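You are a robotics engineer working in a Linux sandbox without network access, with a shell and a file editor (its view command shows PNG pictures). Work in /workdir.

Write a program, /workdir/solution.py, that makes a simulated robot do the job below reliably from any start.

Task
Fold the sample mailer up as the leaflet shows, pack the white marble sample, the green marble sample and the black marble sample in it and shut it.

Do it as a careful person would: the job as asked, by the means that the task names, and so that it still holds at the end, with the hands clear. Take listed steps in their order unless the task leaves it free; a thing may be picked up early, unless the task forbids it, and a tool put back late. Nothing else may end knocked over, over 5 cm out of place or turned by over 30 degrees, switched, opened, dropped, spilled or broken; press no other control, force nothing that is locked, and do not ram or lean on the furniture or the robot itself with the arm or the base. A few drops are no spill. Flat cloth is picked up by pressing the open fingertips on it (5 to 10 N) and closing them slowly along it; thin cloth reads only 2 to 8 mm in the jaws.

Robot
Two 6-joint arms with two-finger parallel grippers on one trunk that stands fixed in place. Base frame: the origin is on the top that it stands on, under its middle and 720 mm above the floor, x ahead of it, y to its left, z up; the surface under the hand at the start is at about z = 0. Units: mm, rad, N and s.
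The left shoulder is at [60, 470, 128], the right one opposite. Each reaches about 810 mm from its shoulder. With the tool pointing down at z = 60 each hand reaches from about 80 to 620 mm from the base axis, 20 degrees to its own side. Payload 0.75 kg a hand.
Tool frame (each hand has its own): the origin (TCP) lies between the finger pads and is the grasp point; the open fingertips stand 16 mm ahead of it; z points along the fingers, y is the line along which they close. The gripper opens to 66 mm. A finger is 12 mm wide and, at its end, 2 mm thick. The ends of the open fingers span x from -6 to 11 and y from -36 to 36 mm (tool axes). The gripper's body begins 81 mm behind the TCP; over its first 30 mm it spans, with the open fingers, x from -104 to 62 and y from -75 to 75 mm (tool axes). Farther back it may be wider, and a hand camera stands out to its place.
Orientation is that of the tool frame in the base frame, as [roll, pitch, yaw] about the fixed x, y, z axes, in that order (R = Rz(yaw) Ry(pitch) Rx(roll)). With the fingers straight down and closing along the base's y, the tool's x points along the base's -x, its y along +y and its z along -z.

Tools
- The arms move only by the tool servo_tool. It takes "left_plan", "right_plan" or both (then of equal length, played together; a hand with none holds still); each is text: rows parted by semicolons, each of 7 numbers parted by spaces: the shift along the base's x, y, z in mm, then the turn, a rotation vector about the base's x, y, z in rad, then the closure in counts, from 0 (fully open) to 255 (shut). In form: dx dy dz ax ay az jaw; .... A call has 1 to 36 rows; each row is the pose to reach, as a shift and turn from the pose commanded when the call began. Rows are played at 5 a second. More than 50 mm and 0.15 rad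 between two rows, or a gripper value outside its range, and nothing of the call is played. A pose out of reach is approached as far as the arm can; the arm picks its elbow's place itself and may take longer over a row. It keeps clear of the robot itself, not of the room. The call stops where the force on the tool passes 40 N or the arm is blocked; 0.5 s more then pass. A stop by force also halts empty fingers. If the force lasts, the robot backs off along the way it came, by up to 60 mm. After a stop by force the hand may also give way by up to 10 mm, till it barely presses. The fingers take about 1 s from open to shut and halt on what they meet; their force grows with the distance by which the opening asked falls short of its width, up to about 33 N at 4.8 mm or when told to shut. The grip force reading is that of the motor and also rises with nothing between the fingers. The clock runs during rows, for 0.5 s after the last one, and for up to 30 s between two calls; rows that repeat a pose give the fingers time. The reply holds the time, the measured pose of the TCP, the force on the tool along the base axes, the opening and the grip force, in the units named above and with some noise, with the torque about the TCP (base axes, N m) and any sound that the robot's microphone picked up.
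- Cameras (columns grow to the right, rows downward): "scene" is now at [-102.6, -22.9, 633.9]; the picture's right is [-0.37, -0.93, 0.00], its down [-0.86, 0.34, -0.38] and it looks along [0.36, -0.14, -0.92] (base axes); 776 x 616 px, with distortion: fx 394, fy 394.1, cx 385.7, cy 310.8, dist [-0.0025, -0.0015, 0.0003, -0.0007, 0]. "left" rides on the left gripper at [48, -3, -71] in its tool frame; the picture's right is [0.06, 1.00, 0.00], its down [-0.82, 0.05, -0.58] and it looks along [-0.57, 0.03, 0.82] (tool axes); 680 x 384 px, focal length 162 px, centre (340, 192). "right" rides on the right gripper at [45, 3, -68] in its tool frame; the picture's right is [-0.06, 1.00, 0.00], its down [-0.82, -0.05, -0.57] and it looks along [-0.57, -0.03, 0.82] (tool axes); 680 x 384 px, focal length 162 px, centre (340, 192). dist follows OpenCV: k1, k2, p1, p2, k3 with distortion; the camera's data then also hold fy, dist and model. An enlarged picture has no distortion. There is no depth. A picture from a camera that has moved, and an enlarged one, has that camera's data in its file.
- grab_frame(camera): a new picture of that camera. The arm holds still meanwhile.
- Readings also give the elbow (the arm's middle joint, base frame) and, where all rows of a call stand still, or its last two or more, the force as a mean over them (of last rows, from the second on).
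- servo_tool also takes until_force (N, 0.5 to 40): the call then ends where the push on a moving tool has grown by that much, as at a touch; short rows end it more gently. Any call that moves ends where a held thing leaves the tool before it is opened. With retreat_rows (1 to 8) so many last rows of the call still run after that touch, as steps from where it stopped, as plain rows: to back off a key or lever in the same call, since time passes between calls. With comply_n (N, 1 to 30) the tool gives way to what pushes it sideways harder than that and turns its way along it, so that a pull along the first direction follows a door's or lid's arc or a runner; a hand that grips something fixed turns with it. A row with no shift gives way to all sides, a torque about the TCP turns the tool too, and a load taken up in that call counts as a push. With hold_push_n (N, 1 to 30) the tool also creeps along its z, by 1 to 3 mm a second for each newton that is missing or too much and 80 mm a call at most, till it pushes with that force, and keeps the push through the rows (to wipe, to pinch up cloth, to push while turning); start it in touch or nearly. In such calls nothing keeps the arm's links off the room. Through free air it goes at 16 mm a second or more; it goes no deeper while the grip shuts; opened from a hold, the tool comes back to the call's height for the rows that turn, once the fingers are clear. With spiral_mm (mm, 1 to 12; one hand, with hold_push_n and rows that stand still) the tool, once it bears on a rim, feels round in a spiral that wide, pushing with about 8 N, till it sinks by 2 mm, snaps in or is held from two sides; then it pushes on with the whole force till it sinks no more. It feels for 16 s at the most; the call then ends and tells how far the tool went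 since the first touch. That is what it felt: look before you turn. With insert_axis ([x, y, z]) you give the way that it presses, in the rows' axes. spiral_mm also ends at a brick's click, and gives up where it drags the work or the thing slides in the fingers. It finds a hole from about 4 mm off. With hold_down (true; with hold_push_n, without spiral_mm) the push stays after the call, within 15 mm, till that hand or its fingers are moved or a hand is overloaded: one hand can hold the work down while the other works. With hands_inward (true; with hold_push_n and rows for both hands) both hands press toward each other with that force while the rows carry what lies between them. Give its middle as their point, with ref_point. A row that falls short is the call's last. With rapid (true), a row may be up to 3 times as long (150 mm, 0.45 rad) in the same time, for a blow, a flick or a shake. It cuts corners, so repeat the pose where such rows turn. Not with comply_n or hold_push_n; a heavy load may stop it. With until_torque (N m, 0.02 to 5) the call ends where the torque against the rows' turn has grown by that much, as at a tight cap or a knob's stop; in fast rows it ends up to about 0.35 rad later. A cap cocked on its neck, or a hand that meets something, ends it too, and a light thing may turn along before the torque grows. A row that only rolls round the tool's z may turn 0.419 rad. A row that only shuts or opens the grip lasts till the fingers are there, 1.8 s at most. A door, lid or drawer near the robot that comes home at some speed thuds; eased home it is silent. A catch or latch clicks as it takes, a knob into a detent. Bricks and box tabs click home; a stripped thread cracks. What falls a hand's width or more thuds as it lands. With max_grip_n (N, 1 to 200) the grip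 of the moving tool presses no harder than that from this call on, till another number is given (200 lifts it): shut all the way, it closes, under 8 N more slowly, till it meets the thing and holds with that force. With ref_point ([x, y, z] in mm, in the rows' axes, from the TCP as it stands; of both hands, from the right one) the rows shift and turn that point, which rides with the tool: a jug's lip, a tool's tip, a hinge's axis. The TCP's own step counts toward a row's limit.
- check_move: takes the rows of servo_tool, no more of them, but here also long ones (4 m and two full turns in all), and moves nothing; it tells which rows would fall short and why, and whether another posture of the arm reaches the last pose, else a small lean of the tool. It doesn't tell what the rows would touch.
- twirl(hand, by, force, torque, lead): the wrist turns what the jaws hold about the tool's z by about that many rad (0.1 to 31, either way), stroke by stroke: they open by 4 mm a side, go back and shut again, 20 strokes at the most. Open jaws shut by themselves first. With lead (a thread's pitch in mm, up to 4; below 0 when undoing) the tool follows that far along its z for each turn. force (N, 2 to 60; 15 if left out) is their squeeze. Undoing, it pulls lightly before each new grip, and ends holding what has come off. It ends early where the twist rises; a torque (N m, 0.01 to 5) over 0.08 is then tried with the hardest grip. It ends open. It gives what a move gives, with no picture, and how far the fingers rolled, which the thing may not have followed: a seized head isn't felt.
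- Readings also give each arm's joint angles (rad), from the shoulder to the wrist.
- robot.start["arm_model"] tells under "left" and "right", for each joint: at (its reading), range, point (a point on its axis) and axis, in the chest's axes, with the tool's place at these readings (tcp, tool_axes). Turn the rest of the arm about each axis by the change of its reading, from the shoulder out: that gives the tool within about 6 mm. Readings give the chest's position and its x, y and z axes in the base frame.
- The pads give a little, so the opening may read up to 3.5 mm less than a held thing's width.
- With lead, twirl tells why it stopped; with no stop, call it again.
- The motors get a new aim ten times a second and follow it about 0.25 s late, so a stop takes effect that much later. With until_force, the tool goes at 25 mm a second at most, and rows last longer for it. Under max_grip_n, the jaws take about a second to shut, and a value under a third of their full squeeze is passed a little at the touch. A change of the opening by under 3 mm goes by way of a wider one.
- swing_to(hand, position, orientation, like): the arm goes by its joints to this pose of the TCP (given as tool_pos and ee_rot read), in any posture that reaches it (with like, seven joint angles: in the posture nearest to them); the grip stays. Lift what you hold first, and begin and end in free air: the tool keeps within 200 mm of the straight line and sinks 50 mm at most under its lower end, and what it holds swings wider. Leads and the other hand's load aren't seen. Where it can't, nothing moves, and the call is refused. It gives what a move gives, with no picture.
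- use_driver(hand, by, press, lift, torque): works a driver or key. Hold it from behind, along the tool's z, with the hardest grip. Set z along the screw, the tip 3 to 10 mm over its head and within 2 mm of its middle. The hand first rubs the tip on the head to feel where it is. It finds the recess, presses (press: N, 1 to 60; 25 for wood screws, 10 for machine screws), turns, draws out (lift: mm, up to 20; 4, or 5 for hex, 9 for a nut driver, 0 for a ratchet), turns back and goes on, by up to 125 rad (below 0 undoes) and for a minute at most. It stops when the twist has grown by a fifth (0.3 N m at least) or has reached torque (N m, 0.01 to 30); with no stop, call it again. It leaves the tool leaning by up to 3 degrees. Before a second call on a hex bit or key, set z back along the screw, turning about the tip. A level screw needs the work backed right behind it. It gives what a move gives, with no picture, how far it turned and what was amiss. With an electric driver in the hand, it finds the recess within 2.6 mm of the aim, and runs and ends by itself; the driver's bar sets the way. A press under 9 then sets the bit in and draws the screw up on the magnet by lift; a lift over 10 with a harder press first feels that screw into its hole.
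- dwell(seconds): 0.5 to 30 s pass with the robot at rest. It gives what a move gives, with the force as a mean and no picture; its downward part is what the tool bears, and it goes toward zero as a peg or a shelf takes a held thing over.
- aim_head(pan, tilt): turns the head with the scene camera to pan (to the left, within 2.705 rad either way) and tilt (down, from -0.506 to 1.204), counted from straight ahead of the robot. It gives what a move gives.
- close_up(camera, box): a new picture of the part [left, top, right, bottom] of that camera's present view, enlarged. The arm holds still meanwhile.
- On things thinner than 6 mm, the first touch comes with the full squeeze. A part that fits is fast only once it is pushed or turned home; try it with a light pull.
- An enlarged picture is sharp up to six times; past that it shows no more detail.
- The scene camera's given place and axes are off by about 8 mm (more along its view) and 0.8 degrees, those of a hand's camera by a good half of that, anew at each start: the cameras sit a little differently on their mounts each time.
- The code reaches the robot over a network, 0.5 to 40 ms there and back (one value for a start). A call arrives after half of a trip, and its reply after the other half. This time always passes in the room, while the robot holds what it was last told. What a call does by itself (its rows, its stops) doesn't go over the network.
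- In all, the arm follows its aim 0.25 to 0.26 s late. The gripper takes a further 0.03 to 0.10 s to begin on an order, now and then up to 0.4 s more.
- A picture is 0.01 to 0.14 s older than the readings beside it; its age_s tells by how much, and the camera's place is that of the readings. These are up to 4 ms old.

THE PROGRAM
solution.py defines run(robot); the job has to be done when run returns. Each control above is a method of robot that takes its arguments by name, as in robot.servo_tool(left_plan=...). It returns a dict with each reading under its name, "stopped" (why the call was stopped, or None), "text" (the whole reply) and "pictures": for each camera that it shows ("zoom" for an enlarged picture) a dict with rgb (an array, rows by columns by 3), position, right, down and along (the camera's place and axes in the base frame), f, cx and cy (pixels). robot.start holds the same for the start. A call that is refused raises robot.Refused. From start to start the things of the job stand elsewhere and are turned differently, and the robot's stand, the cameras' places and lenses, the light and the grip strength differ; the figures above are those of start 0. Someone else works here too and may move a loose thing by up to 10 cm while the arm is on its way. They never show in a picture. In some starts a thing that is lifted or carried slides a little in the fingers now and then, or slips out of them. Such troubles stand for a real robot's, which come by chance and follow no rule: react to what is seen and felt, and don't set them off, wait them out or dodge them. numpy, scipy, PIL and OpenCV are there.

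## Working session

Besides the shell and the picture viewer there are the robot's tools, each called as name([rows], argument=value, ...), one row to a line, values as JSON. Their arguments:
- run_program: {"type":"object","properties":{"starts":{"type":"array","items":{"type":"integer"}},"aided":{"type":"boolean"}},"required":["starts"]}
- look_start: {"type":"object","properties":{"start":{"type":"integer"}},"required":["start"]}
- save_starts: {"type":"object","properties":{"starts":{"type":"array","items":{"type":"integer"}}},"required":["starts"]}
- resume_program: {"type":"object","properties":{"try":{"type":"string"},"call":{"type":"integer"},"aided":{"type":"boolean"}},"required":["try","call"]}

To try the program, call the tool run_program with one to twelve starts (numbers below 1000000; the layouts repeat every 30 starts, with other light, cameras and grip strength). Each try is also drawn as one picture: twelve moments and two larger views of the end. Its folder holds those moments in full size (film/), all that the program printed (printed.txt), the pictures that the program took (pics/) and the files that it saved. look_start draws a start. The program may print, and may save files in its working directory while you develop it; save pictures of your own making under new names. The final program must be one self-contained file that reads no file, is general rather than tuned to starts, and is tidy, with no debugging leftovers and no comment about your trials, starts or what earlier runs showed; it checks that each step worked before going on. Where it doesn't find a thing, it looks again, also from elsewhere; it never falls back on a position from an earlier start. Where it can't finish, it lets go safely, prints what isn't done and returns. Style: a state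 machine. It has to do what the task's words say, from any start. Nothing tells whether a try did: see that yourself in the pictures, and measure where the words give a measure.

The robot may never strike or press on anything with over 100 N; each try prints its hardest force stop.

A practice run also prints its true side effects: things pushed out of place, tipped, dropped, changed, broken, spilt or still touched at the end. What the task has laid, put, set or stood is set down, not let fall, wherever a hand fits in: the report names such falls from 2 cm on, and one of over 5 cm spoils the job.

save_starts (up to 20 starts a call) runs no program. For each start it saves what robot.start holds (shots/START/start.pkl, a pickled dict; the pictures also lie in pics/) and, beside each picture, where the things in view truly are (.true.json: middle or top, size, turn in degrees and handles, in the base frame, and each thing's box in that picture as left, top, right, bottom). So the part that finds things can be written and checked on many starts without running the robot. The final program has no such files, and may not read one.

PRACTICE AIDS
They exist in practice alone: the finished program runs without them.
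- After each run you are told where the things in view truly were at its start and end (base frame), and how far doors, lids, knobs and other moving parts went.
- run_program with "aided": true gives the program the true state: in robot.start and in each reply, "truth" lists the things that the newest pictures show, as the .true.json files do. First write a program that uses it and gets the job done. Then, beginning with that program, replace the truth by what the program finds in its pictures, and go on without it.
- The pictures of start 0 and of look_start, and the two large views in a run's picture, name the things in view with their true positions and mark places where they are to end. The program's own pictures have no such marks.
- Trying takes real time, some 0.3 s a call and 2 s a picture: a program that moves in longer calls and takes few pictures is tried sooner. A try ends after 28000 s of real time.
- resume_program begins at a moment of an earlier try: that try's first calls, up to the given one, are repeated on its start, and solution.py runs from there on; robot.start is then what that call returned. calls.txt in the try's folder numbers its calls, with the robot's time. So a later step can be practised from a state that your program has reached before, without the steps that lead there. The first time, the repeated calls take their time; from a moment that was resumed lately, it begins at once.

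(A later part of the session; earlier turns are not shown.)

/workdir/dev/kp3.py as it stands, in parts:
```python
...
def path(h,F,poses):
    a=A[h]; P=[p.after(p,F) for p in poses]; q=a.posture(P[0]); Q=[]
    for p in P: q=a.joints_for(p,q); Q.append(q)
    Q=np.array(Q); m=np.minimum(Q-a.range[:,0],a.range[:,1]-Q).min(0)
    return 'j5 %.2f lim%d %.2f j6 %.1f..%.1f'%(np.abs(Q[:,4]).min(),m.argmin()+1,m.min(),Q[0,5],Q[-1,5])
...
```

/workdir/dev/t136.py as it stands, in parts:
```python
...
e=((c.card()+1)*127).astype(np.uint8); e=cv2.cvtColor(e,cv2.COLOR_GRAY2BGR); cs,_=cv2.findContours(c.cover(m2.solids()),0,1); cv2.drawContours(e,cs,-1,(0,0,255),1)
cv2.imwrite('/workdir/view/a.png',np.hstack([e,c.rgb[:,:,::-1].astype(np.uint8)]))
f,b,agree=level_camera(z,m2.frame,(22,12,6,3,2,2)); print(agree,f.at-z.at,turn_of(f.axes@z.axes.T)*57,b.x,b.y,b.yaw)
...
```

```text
truly, at the start (base frame, mm): sample mailer middle [98.0, -298.0, 2.0], turned -86.0 degrees; marble sample middle [264.0, -32.0, 8.0], turned 88.0 degrees; sample mailer inside top [102.0, -298.0, 3.0], turned -86.0 degrees; marble sample middle [328.0, 62.0, 8.0], turned -142.0 degrees; marble sample middle [353.0, -52.0, 8.0], turned 77.0 degrees; tumbler barrel middle [415.0, 425.0, 50.0], turned -90.0 degrees; sample mailer right lid wing middle [275.0, -385.0, 2.0], turned to 0.0 degrees (shut 90.0, open 0.0); thumb nut middle [395.0, 315.0, 8.0], turned 90.0 degrees; leaflet middle [498.0, -245.0, 133.0], turned -89.0 degrees; sample mailer tuck flap middle [347.0, -282.0, 2.0], turned to -0.0 degrees (shut 90.0, open 0.0); sample mailer right back ear middle [190.0, -402.0, 2.0], turned to 0.0 degrees (shut 90.0, open 0.0); barrel lid middle [295.0, 315.0, 13.0], turned -90.0 degrees; sample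 mailer lid middle [267.0, -287.0, 2.0], turned to -0.0 degrees (shut 90.0, open 0.0); tumbler frame middle [365.0, 663.0, 48.0], turned -90.0 degrees; leaflet middle [629.0, 640.0, 133.0], turned -90.0 degrees; sample mailer back wall middle [184.0, -292.0, 2.0], turned to -0.0 degrees (shut 90.0, open 0.0)
truly, at the end (base frame, mm): sample mailer middle [215.0, 2.0, 2.0], turned -89.0 degrees; sample mailer inside top [219.0, 2.0, 3.0], turned -89.0 degrees; barrel lid middle [295.0, 315.0, 13.0], turned -90.0 degrees; tumbler barrel middle [415.0, 425.0, 50.0], turned -90.0 degrees; bearing block middle [240.0, 585.0, 14.0], turned -93.0 degrees; thumb nut middle [395.0, 315.0, 8.0], turned 90.0 degrees; leaflet middle [499.0, -246.0, 133.0], turned -89.0 degrees; bearing block middle [240.0, 645.0, 14.0], turned -80.0 degrees; sample mailer left wall top middle [213.0, 87.0, 60.0], turned to 81.5 degrees (shut 90.0, open 0.0); sample mailer left outer wall middle [213.0, 90.0, 31.0], turned to 89.6 degrees (shut 90.0, open 0.0); sample mailer left inner wall middle [214.0, 83.0, 32.0], turned to 97.7 degrees (shut 90.0, open 0.0); bearing block middle [240.0, 705.0, 14.0], turned -98.0 degrees; sample mailer left front ear middle [181.0, 86.0, 30.0], turned to 89.5 degrees (shut 90.0, open 0.0); sample mailer left lid wing middle [217.0, 75.0, 36.0], turned to 100.5 degrees (shut 90.0, open 0.0); tumbler frame middle [365.0, 663.0, 48.0], turned -90.0 degrees; sample mailer right wall top middle [217.0, -83.0, 60.0], turned to 82.6 degrees (shut 90.0, open 0.0)
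truly, parts that move: sample mailer right lid wing turns from 90 (shut) to 0 (open) degrees: 0 at the start, -2.7 to 166.7 on the way, 99.7 at the end; sample mailer tuck flap turns from 90 (shut) to 0 (open) degrees: -0 at the start, -5.5 to 114.9 on the way, 85.2 at the end; sample mailer right back ear turns from 90 (shut) to 0 (open) degrees: 0 at the start, -22.9 to 131.1 on the way, 89.5 at the end; sample mailer lid turns from 90 (shut) to 0 (open) degrees: -0 at the start, -0.2 to 94.1 on the way, 94 at the end; sample mailer back wall turns from 90 (shut) to 0 (open) degrees: -0 at the start, -0 to 146.3 on the way, 88.4 at the end; sample mailer right outer wall turns from 90 (shut) to 0 (open) degrees: -0 at the start, -1.3 to 89.9 on the way, 89.5 at the end; sample mailer left lid wing turns from 90 (shut) to 0 (open) degrees: 0 at the start, -3 to 168.5 on the way, 100.5 at the end; sample mailer left back ear turns from 90 (shut) to 0 (open) degrees: 0 at the start, -22.9 to 131.3 on the way, 89.5 at the end
The mailer is folded, packed and shut.

start 252: the program ran to its end; ended at 1228 s after 719 calls; force stops 0; side effects: none; picture: runs/086_start252/film.png
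truly, at the start (base frame, mm): sample mailer middle [76.0, -232.0, 2.0], turned -107.0 degrees; marble sample middle [140.0, 18.0, 8.0], turned -151.0 degrees; sample mailer inside top [79.0, -234.0, 3.0], turned -107.0 degrees; marble sample middle [283.0, 76.0, 8.0], turned 125.0 degrees; marble sample middle [452.0, 37.0, 8.0], turned 167.0 degrees; sample mailer left inner wall middle [129.0, -59.0, 2.0], turned to 0.0 degrees (shut 90.0, open 0.0); sample mailer left back ear middle [188.0, -152.0, 2.0], turned to 0.0 degrees (shut 90.0, open 0.0); sample mailer left wall top middle [119.0, -89.0, 2.0], turned to 0.0 degrees (shut 90.0, open 0.0); sample mailer left lid wing middle [267.0, -188.0, 2.0], turned to 0.0 degrees (shut 90.0, open 0.0); sample mailer left outer wall middle [110.0, -120.0, 2.0], turned to -0.0 degrees (shut 90.0, open 0.0); leaflet middle [520.0, -271.0, 133.0], turned -86.0 degrees; sample mailer tuck flap middle [314.0, -306.0, 2.0], turned to -0.0 degrees (shut 90.0, open 0.0); sample mailer right lid wing middle [210.0, -376.0, 2.0], turned to 0.0 degrees (shut 90.0, open 0.0); sample mailer lid middle [238.0, -282.0, 2.0], turned to -0.0 degrees (shut 90.0, open 0.0); sample mailer left front ear middle [27.0, -103.0, 2.0], turned to -0.0 degrees (shut 90.0, open 0.0); barrel lid middle [295.0, 315.0, 13.0], turned -90.0 degrees
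truly, at the end (base frame, mm): sample mailer middle [204.0, -4.0, 2.0], turned -89.0 degrees; sample mailer inside top [208.0, -4.0, 3.0], turned -89.0 degrees; barrel lid middle [295.0, 315.0, 13.0], turned -90.0 degrees; tumbler barrel middle [415.0, 425.0, 50.0], turned -90.0 degrees; thumb nut middle [395.0, 315.0, 8.0], turned 90.0 degrees; bearing block middle [240.0, 585.0, 14.0], turned -93.0 degrees; bearing block middle [240.0, 645.0, 14.0], turned -80.0 degrees; leaflet middle [520.0, -271.0, 133.0], turned -86.0 degrees; sample mailer left wall top middle [202.0, 81.0, 60.0], turned to 80.6 degrees (shut 90.0, open 0.0); sample mailer left outer wall middle [202.0, 84.0, 31.0], turned to 89.6 degrees (shut 90.0, open 0.0); bearing block middle [240.0, 705.0, 14.0], turned -98.0 degrees; sample mailer left inner wall middle [202.0, 77.0, 32.0], turned to 98.6 degrees (shut 90.0, open 0.0); tumbler frame middle [365.0, 663.0, 48.0], turned -90.0 degrees; sample mailer left front ear middle [169.0, 80.0, 30.0], turned to 89.5 degrees (shut 90.0, open 0.0); sample mailer left lid wing middle [205.0, 69.0, 36.0], turned to 99.8 degrees (shut 90.0, open 0.0); sample mailer right wall top middle [206.0, -90.0, 60.0], turned to 80.3 degrees (shut 90.0, open 0.0)
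truly, parts that move: sample mailer left inner wall turns from 90 (shut) to 0 (open) degrees: 0 at the start, 0 to 109.6 on the way, 98.6 at the end; sample mailer left back ear turns from 90 (shut) to 0 (open) degrees: 0 at the start, -9.1 to 127.2 on the way, 89.5 at the end; sample mailer left wall top turns from 90 (shut) to 0 (open) degrees: 0 at the start, -0.2 to 89.3 on the way, 80.6 at the end; sample mailer left lid wing turns from 90 (shut) to 0 (open) degrees: 0 at the start, -3.9 to 169.3 on the way, 99.8 at the end; sample mailer left outer wall turns from 90 (shut) to 0 (open) degrees: -0 at the start, -0 to 89.9 on the way, 89.6 at the end; sample mailer tuck flap turns from 90 (shut) to 0 (open) degrees: -0 at the start, -4.7 to 116.3 on the way, 85.8 at the end; sample mailer right lid wing turns from 90 (shut) to 0 (open) degrees: 0 at the start, -3 to 169.9 on the way, 98.6 at the end; sample mailer lid turns from 90 (shut) to 0 (open) degrees: -0 at the start, -0.6 to 93.5 on the way, 93.4 at the end
The mailer is folded, packed and shut.

start 262: the program ran to its end; ended at 1192 s after 683 calls; force stops 0; side effects: none; picture: runs/086_start262/film.png
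truly, at the start (base frame, mm): sample mailer middle [35.0, -254.0, 2.0], turned -93.0 degrees; marble sample middle [123.0, 72.0, 8.0], turned -92.0 degrees; sample mailer inside top [39.0, -254.0, 3.0], turned -93.0 degrees; marble sample middle [320.0, -77.0, 8.0], turned -84.0 degrees; marble sample middle [233.0, 36.0, 8.0], turned -48.0 degrees; tumbler barrel middle [415.0, 425.0, 50.0], turned -90.0 degrees; sample mailer tuck flap middle [284.0, -268.0, 2.0], turned to -0.0 degrees (shut 90.0, open 0.0); thumb nut middle [395.0, 315.0, 8.0], turned 90.0 degrees; sample mailer right lid wing middle [199.0, -362.0, 2.0], turned to 0.0 degrees (shut 90.0, open 0.0); barrel lid middle [295.0, 315.0, 13.0], turned -90.0 degrees; sample mailer lid middle [204.0, -264.0, 2.0], turned to -0.0 degrees (shut 90.0, open 0.0); tumbler frame middle [365.0, 663.0, 48.0], turned -90.0 degrees; leaflet middle [629.0, 640.0, 133.0], turned -90.0 degrees; sample mailer right back ear middle [113.0, -369.0, 2.0], turned to 0.0 degrees (shut 90.0, open 0.0); sample mailer back wall middle [120.0, -259.0, 2.0], turned to -0.0 degrees (shut 90.0, open 0.0); sample mailer left lid wing middle [210.0, -166.0, 2.0], turned to 0.0 degrees (shut 90.0, open 0.0)
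truly, at the end (base frame, mm): sample mailer middle [201.0, -1.0, 2.0], turned -86.0 degrees; sample mailer inside top [205.0, -1.0, 3.0], turned -86.0 degrees; barrel lid middle [295.0, 315.0, 13.0], turned -90.0 degrees; tumbler barrel middle [415.0, 425.0, 50.0], turned -90.0 degrees; bearing block middle [240.0, 585.0, 14.0], turned -93.0 degrees; thumb nut middle [395.0, 315.0, 8.0], turned 90.0 degrees; bearing block middle [240.0, 645.0, 14.0], turned -80.0 degrees; sample mailer left wall top middle [195.0, 84.0, 60.0], turned to 81.1 degrees (shut 90.0, open 0.0); sample mailer left outer wall middle [195.0, 87.0, 31.0], turned to 89.6 degrees (shut 90.0, open 0.0); bearing block middle [240.0, 705.0, 14.0], turned -98.0 degrees; sample mailer left inner wall middle [195.0, 80.0, 32.0], turned to 98.1 degrees (shut 90.0, open 0.0); sample mailer left front ear middle [163.0, 81.0, 30.0], turned to 89.5 degrees (shut 90.0, open 0.0); sample mailer left lid wing middle [200.0, 72.0, 36.0], turned to 100.6 degrees (shut 90.0, open 0.0); tumbler frame middle [365.0, 663.0, 48.0], turned -90.0 degrees; sample mailer right wall top middle [207.0, -86.0, 60.0], turned to 82.6 degrees (shut 90.0, open 0.0); sample mailer right outer wall middle [208.0, -90.0, 31.0], turned to 89.5 degrees (shut 90.0, open 0.0)
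truly, parts that move: sample mailer tuck flap turns from 90 (shut) to 0 (open) degrees: -0 at the start, -6.9 to 110 on the way, 84.2 at the end; sample mailer right lid wing turns from 90 (shut) to 0 (open) degrees: 0 at the start, -2 to 168.5 on the way, 98.9 at the end; sample mailer lid turns from 90 (shut) to 0 (open) degrees: -0 at the start, -0.3 to 95 on the way, 94.9 at the end; sample mailer right back ear turns from 90 (shut) to 0 (open) degrees: 0 at the start, -17.4 to 126.7 on the way, 89.5 at the end; sample mailer back wall turns from 90 (shut) to 0 (open) degrees: -0 at the start, -0 to 144.1 on the way, 87.5 at the end; sample mailer left lid wing turns from 90 (shut) to 0 (open) degrees: 0 at the start, -4.2 to 171.3 on the way, 100.6 at the end; sample mailer right wall top turns from 90 (shut) to 0 (open) degrees: 0 at the start, -0.2 to 97.9 on the way, 82.6 at the end; sample mailer right outer wall turns from 90 (shut) to 0 (open) degrees: -0 at the start, -0.1 to 90.3 on the way, 89.5 at the end
The mailer is folded, packed and shut.
```

```bash
cd /workdir && cmp solution.py runs/086_start240/solution.py && echo same && cat > /tmp/v.py <<'EOF'
import glob,cv2,numpy as np,os
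rows=[]
for d in sorted(glob.glob('runs/086_start*')):
    f=sorted(glob.glob(d+'/film/*.png'))[-1]
    im=cv2.imread(f); h,w=im.shape[:2]
    e=cv2.resize(im[int(.3*h):int(.7*h),int(.3*w):int(.7*w)],(250,200))
    z=[p for p in sorted(glob.glob(d+'/pics/*zoom*.png'))]
    a=[cv2.resize(cv2.imread(p),(250,200),interpolation=cv2.INTER_AREA) for p in (z[-9],z[-2])]
    cv2.putText(a[0],d[-3:],(4,18),0,.7,(0,0,255),2)
    rows.append(np.hstack(a+[e]))
cv2.imwrite('view/a.png',np.vstack([np.hstack(rows[k:k+2]) for k in range(0,12,2)]))
EOF
python3 /tmp/v.py; for d in runs/086_start*; do echo $d $(grep -c swing_to $d/calls.txt) $(ls $d/pics | grep -c 'zoom.*png') $(ls $d/pics | grep -c 'left.*png') $(ls $d/pics | grep -c 'right.*png') "$(cat $d/printed.txt | tr '\n' ' ' | cut -c1-200)"; done; head -5 runs/086_start242/calls.txt; for s in 242 250 243 245; do echo == $s; grep -n swing_to runs/086_start$s/calls.txt | cut -c1-120; done
```

```text
same
runs/086_start240 2 57 25 11 The mailer is folded, packed and shut. 
runs/086_start241 2 55 24 11 The mailer is folded, packed and shut. 
runs/086_start242 5 61 26 14 The mailer is folded, packed and shut. 
runs/086_start243 4 66 29 14 The mailer is folded, packed and shut. 
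runs/086_start245 3 63 28 11 The mailer is folded, packed and shut. 
runs/086_start246 3 59 25 11 The mailer is folded, packed and shut. 
runs/086_start247 2 57 25 11 The mailer is folded, packed and shut. 
runs/086_start248 3 63 26 14 The mailer is folded, packed and shut. 
runs/086_start250 6 63 25 11 The mailer is folded, packed and shut. 
runs/086_start251 2 58 25 11 The mailer is folded, packed and shut. 
runs/086_start252 3 59 27 11 The mailer is folded, packed and shut. 
runs/086_start262 2 57 25 11 The mailer is folded, packed and shut. 
1 1.3 s swing_to
2 2.5 s swing_to
3 3.9 s aim_head
4 3.9 s grab_frame
5 4.6 s close_up
== 242
1:1 1.3 s swing_to
2:2 2.5 s swing_to
107:107 143.5 s swing_to
279:279 402.2 s swing_to
284:284 411.6 s swing_to
== 250
1:1 2.5 s swing_to
2:2 3.4 s swing_to
328:328 473.0 s swing_to
333:333 480.7 s swing_to
360:360 520.5 s swing_to
365:365 528.2 s swing_to
== 243
1:1 2.5 s swing_to
2:2 3.8 s swing_to
30:30 41.4 s swing_to
607:607 1002.0 s swing_to
== 245
1:1 2.8 s swing_to
2:2 4.1 s swing_to
89:89 129.8 s swing_to
```

View /workdir/view/a.png

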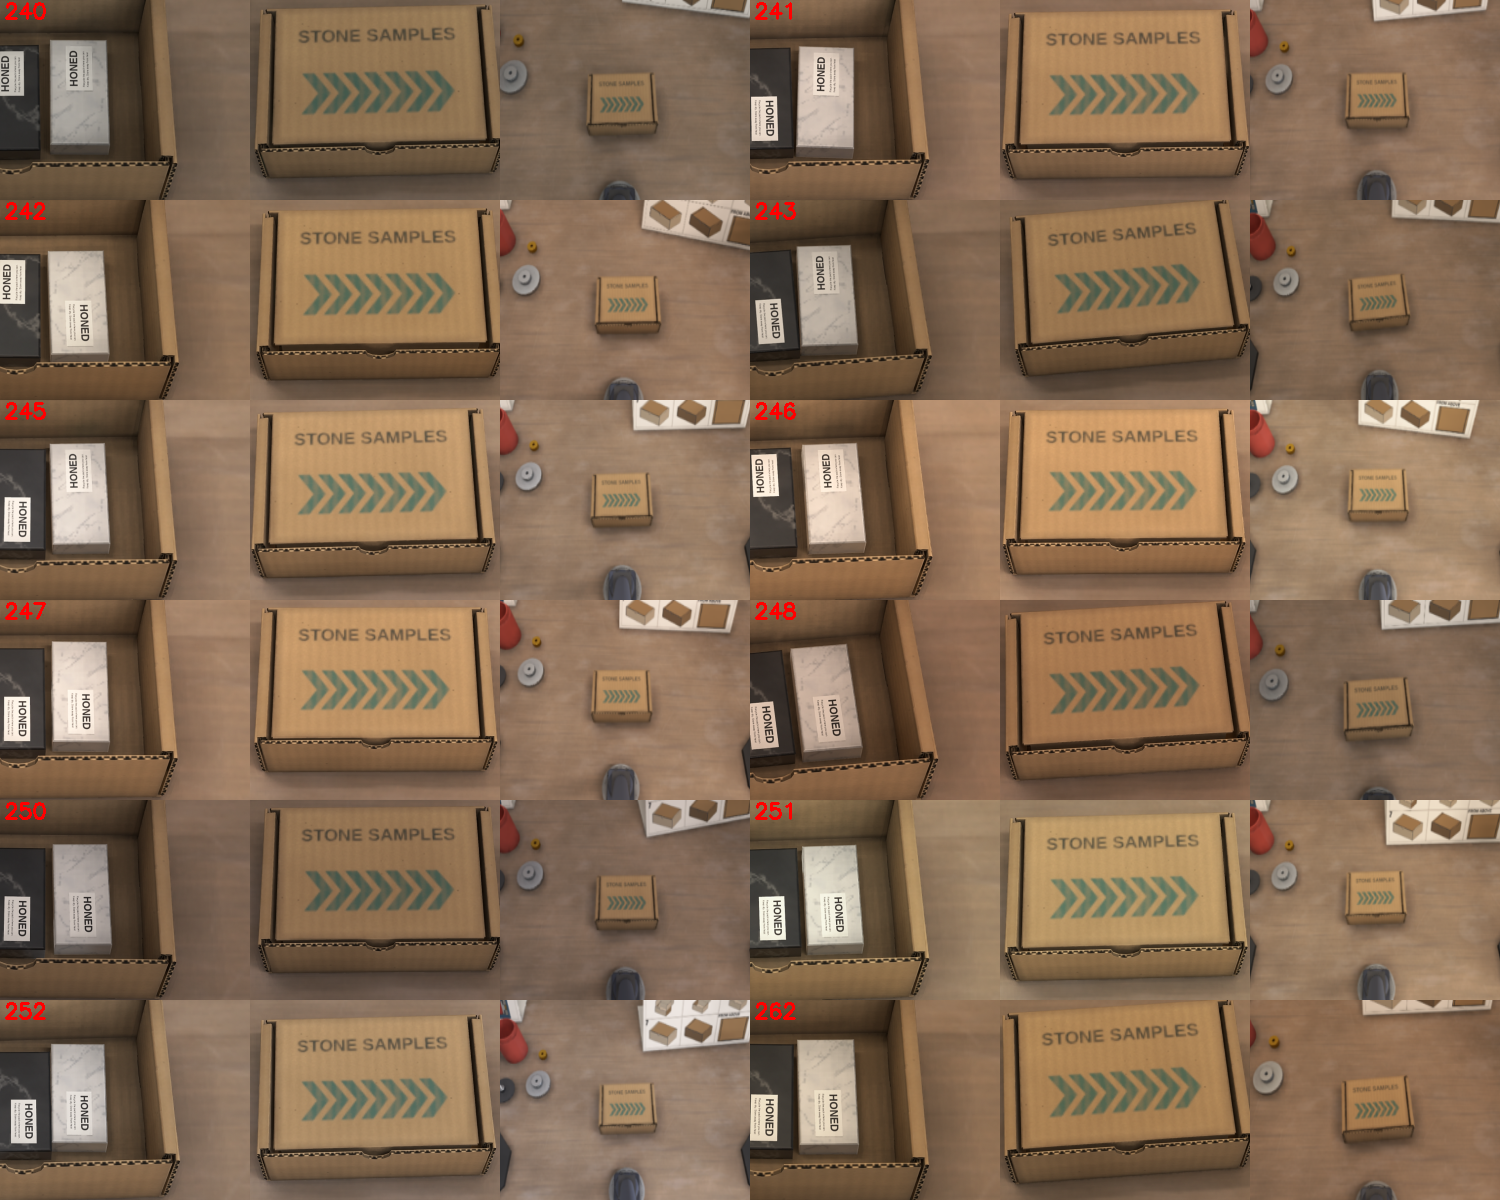

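```bash
cd /workdir && cat > /tmp/v.py <<'EOF'
import glob,cv2,numpy as np,os
t=[]
for d in sorted(glob.glob('runs/086_start*')):
    z=sorted(glob.glob(d+'/pics/*zoom*.png'))
    a=cv2.resize(cv2.imread(z[-10]),(250,200),interpolation=cv2.INTER_AREA)
    cv2.putText(a,d[-3:],(4,18),0,.7,(0,0,255),2); t.append(a)
cv2.imwrite('view/a.png',np.vstack([np.hstack(t[k:k+6]) for k in (0,6)]))
rows=[]
for s in (242,243,245,246,248,252):
    d='runs/086_start%d'%s
    P=sorted(glob.glob(d+'/pics/*left*.png')+glob.glob(d+'/pics/*right*.png'))
    print(s,' '.join(os.path.basename(p)[:5] for p in P), '| swings', [l.split()[0] for l in open(d+'/calls.txt') if 'swing_to' in l][2:])
EOF
python3 /tmp/v.py; sed -n 585,625p runs/086_start243/calls.txt | tr '\n' ';'; echo; sed -n 66,95p runs/086_start245/calls.txt | tr '\n' ';'; echo; sed -n 12,36p runs/086_start243/calls.txt | tr '\n' ';'; echo;  sed -n 85,112p runs/086_start242/calls.txt | tr '\n' ';'
```

```text
242 000_l 000_r 012_l 014_l 039_l 041_l 071_r 078_r 080_r 110_l 112_l 132_l 134_l 204_l 207_l 209_l 211_l 213_l 215_l 218_l 220_l 222_l 226_r 228_r 230_r 232_r 234_r 237_r 239_r 241_r 243_r 505_l 540_r 663_l 665_l 698_l 700_l 735_l 737_l 860_l | swings ['107', '279', '284']
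243 000_l 000_r 014_l 016_l 041_l 043_l 069_l 071_l 096_r 103_r 105_r 135_l 141_l 143_l 232_l 234_l 236_l 238_l 240_l 243_l 245_l 247_l 249_l 253_r 255_r 257_r 259_r 262_r 264_r 266_r 268_r 270_r 469_l 501_r 616_l 618_l 645_l 647_l 667_l 669_l 701_l 703_l 818_l | swings ['30', '607']
245 000_l 000_r 013_l 015_l 047_l 054_l 056_l 082_l 088_l 091_l 112_l 115_l 219_l 221_l 223_l 225_l 228_l 230_l 232_l 234_l 237_l 240_r 242_r 245_r 247_r 249_r 251_r 253_r 256_r 258_r 471_l 508_r 633_l 635_l 669_l 671_l 705_l 707_l 838_l | swings ['89']
246 000_l 000_r 012_l 025_l 027_l 055_l 057_l 083_l 085_l 179_l 181_l 184_l 186_l 188_l 190_l 193_l 195_l 197_l 201_r 203_r 205_r 208_r 210_r 212_r 214_r 217_r 219_r 439_l 473_r 594_l 596_l 628_l 630_l 668_l 670_l 791_l | swings ['18']
248 000_l 000_r 012_l 024_l 026_l 050_l 057_l 059_l 083_r 092_r 094_r 118_l 121_l 199_l 202_l 204_l 206_l 208_l 210_l 213_l 215_l 217_l 221_r 223_r 225_r 227_r 229_r 231_r 234_r 236_r 238_r 433_l 468_r 585_l 587_l 618_l 620_l 656_l 658_l 785_l | swings ['18']
252 000_l 000_r 013_l 015_l 048_l 057_l 059_l 090_l 093_l 103_l 105_l 195_l 197_l 199_l 201_l 204_l 206_l 208_l 211_l 213_l 216_r 219_r 221_r 223_r 225_r 227_r 230_r 232_r 234_r 423_l 459_r 589_l 591_l 622_l 624_l 657_l 659_l 776_l | swings ['82']
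585 974.1 s servo_tool;586 975.4 s servo_tool;587 975.4 s close_up;588 976.2 s close_up;589 976.2 s close_up;590 982.3 s servo_tool;591 982.3 s grab_frame;592 983.6 s servo_tool;593 983.6 s grab_frame;594 984.5 s servo_tool;595 985.9 s servo_tool;596 986.6 s servo_tool;597 987.3 s servo_tool;598 988.0 s servo_tool;599 989.0 s servo_tool;600 990.7 s servo_tool;601 993.2 s servo_tool;602 993.9 s servo_tool;603 995.0 s servo_tool;604 996.0 s servo_tool;605 996.7 s servo_tool;606 1001.2 s servo_tool;607 1002.0 s swing_to;608 1002.0 s close_up;609 1002.7 s close_up;610 1002.7 s close_up;611 1008.7 s servo_tool;612 1008.7 s grab_frame;613 1010.1 s servo_tool;614 1010.1 s grab_frame;615 1011.0 s servo_tool;616 1012.3 s servo_tool;617 1013.0 s servo_tool;618 1013.8 s servo_tool;619 1014.5 s servo_tool;620 1015.4 s servo_tool;621 1017.1 s servo_tool;622 1019.3 s servo_tool;623 1023.8 s servo_tool;624 1025.9 s servo_tool;625 1027.5 s servo_tool;
66 97.6 s servo_tool;67 97.6 s grab_frame;68 101.7 s servo_tool;69 101.7 s close_up;70 103.0 s close_up;71 108.2 s servo_tool;72 108.3 s grab_frame;73 109.8 s servo_tool;74 109.8 s grab_frame;75 110.9 s servo_tool;76 111.6 s servo_tool;77 113.0 s servo_tool;78 114.0 s servo_tool;79 114.8 s servo_tool;80 115.5 s servo_tool;81 116.4 s servo_tool;82 118.2 s servo_tool;83 120.5 s servo_tool;84 121.3 s servo_tool;85 122.8 s servo_tool;86 123.8 s servo_tool;87 124.5 s servo_tool;88 129.1 s servo_tool;89 129.8 s swing_to;90 129.8 s close_up;91 136.4 s servo_tool;92 136.4 s grab_frame;93 137.9 s servo_tool;94 137.9 s grab_frame;95 139.0 s servo_tool;
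12 17.7 s grab_frame;13 19.1 s servo_tool;14 19.1 s grab_frame;15 20.2 s servo_tool;16 20.9 s servo_tool;17 21.6 s servo_tool;18 23.0 s servo_tool;19 23.7 s servo_tool;20 24.4 s servo_tool;21 25.1 s servo_tool;22 26.1 s servo_tool;23 27.8 s servo_tool;24 29.8 s servo_tool;25 33.1 s servo_tool;26 34.3 s servo_tool;27 35.2 s servo_tool;28 36.1 s servo_tool;29 40.6 s servo_tool;30 41.4 s swing_to;31 41.4 s close_up;32 49.4 s servo_tool;33 50.7 s servo_tool;34 50.7 s grab_frame;35 52.2 s servo_tool;36 52.2 s grab_frame;
85 109.7 s servo_tool;86 111.5 s servo_tool;87 112.4 s servo_tool;88 115.9 s servo_tool;89 115.9 s close_up;90 123.1 s servo_tool;91 123.1 s grab_frame;92 124.7 s servo_tool;93 124.7 s grab_frame;94 125.9 s servo_tool;95 127.2 s servo_tool;96 127.9 s servo_tool;97 128.6 s servo_tool;98 129.3 s servo_tool;99 130.5 s servo_tool;100 132.6 s servo_tool;101 134.6 s servo_tool;102 135.4 s servo_tool;103 136.6 s servo_tool;104 137.5 s servo_tool;105 138.2 s servo_tool;106 142.8 s servo_tool;107 143.5 s swing_to;108 143.5 s close_up;109 151.2 s servo_tool;110 151.2 s grab_frame;111 152.6 s servo_tool;112 152.6 s grab_frame;
```

View /workdir/view/a.png

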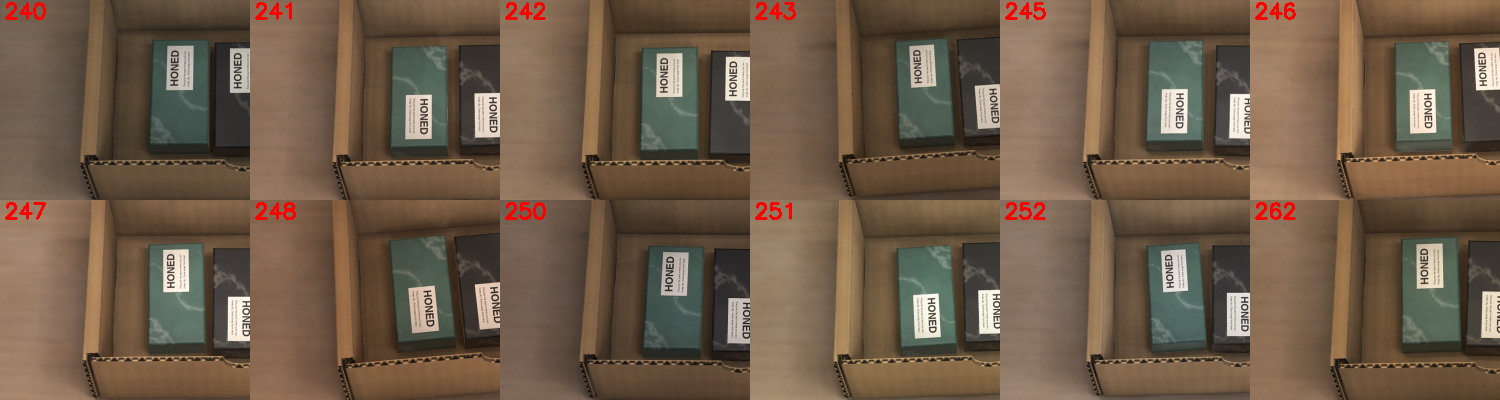

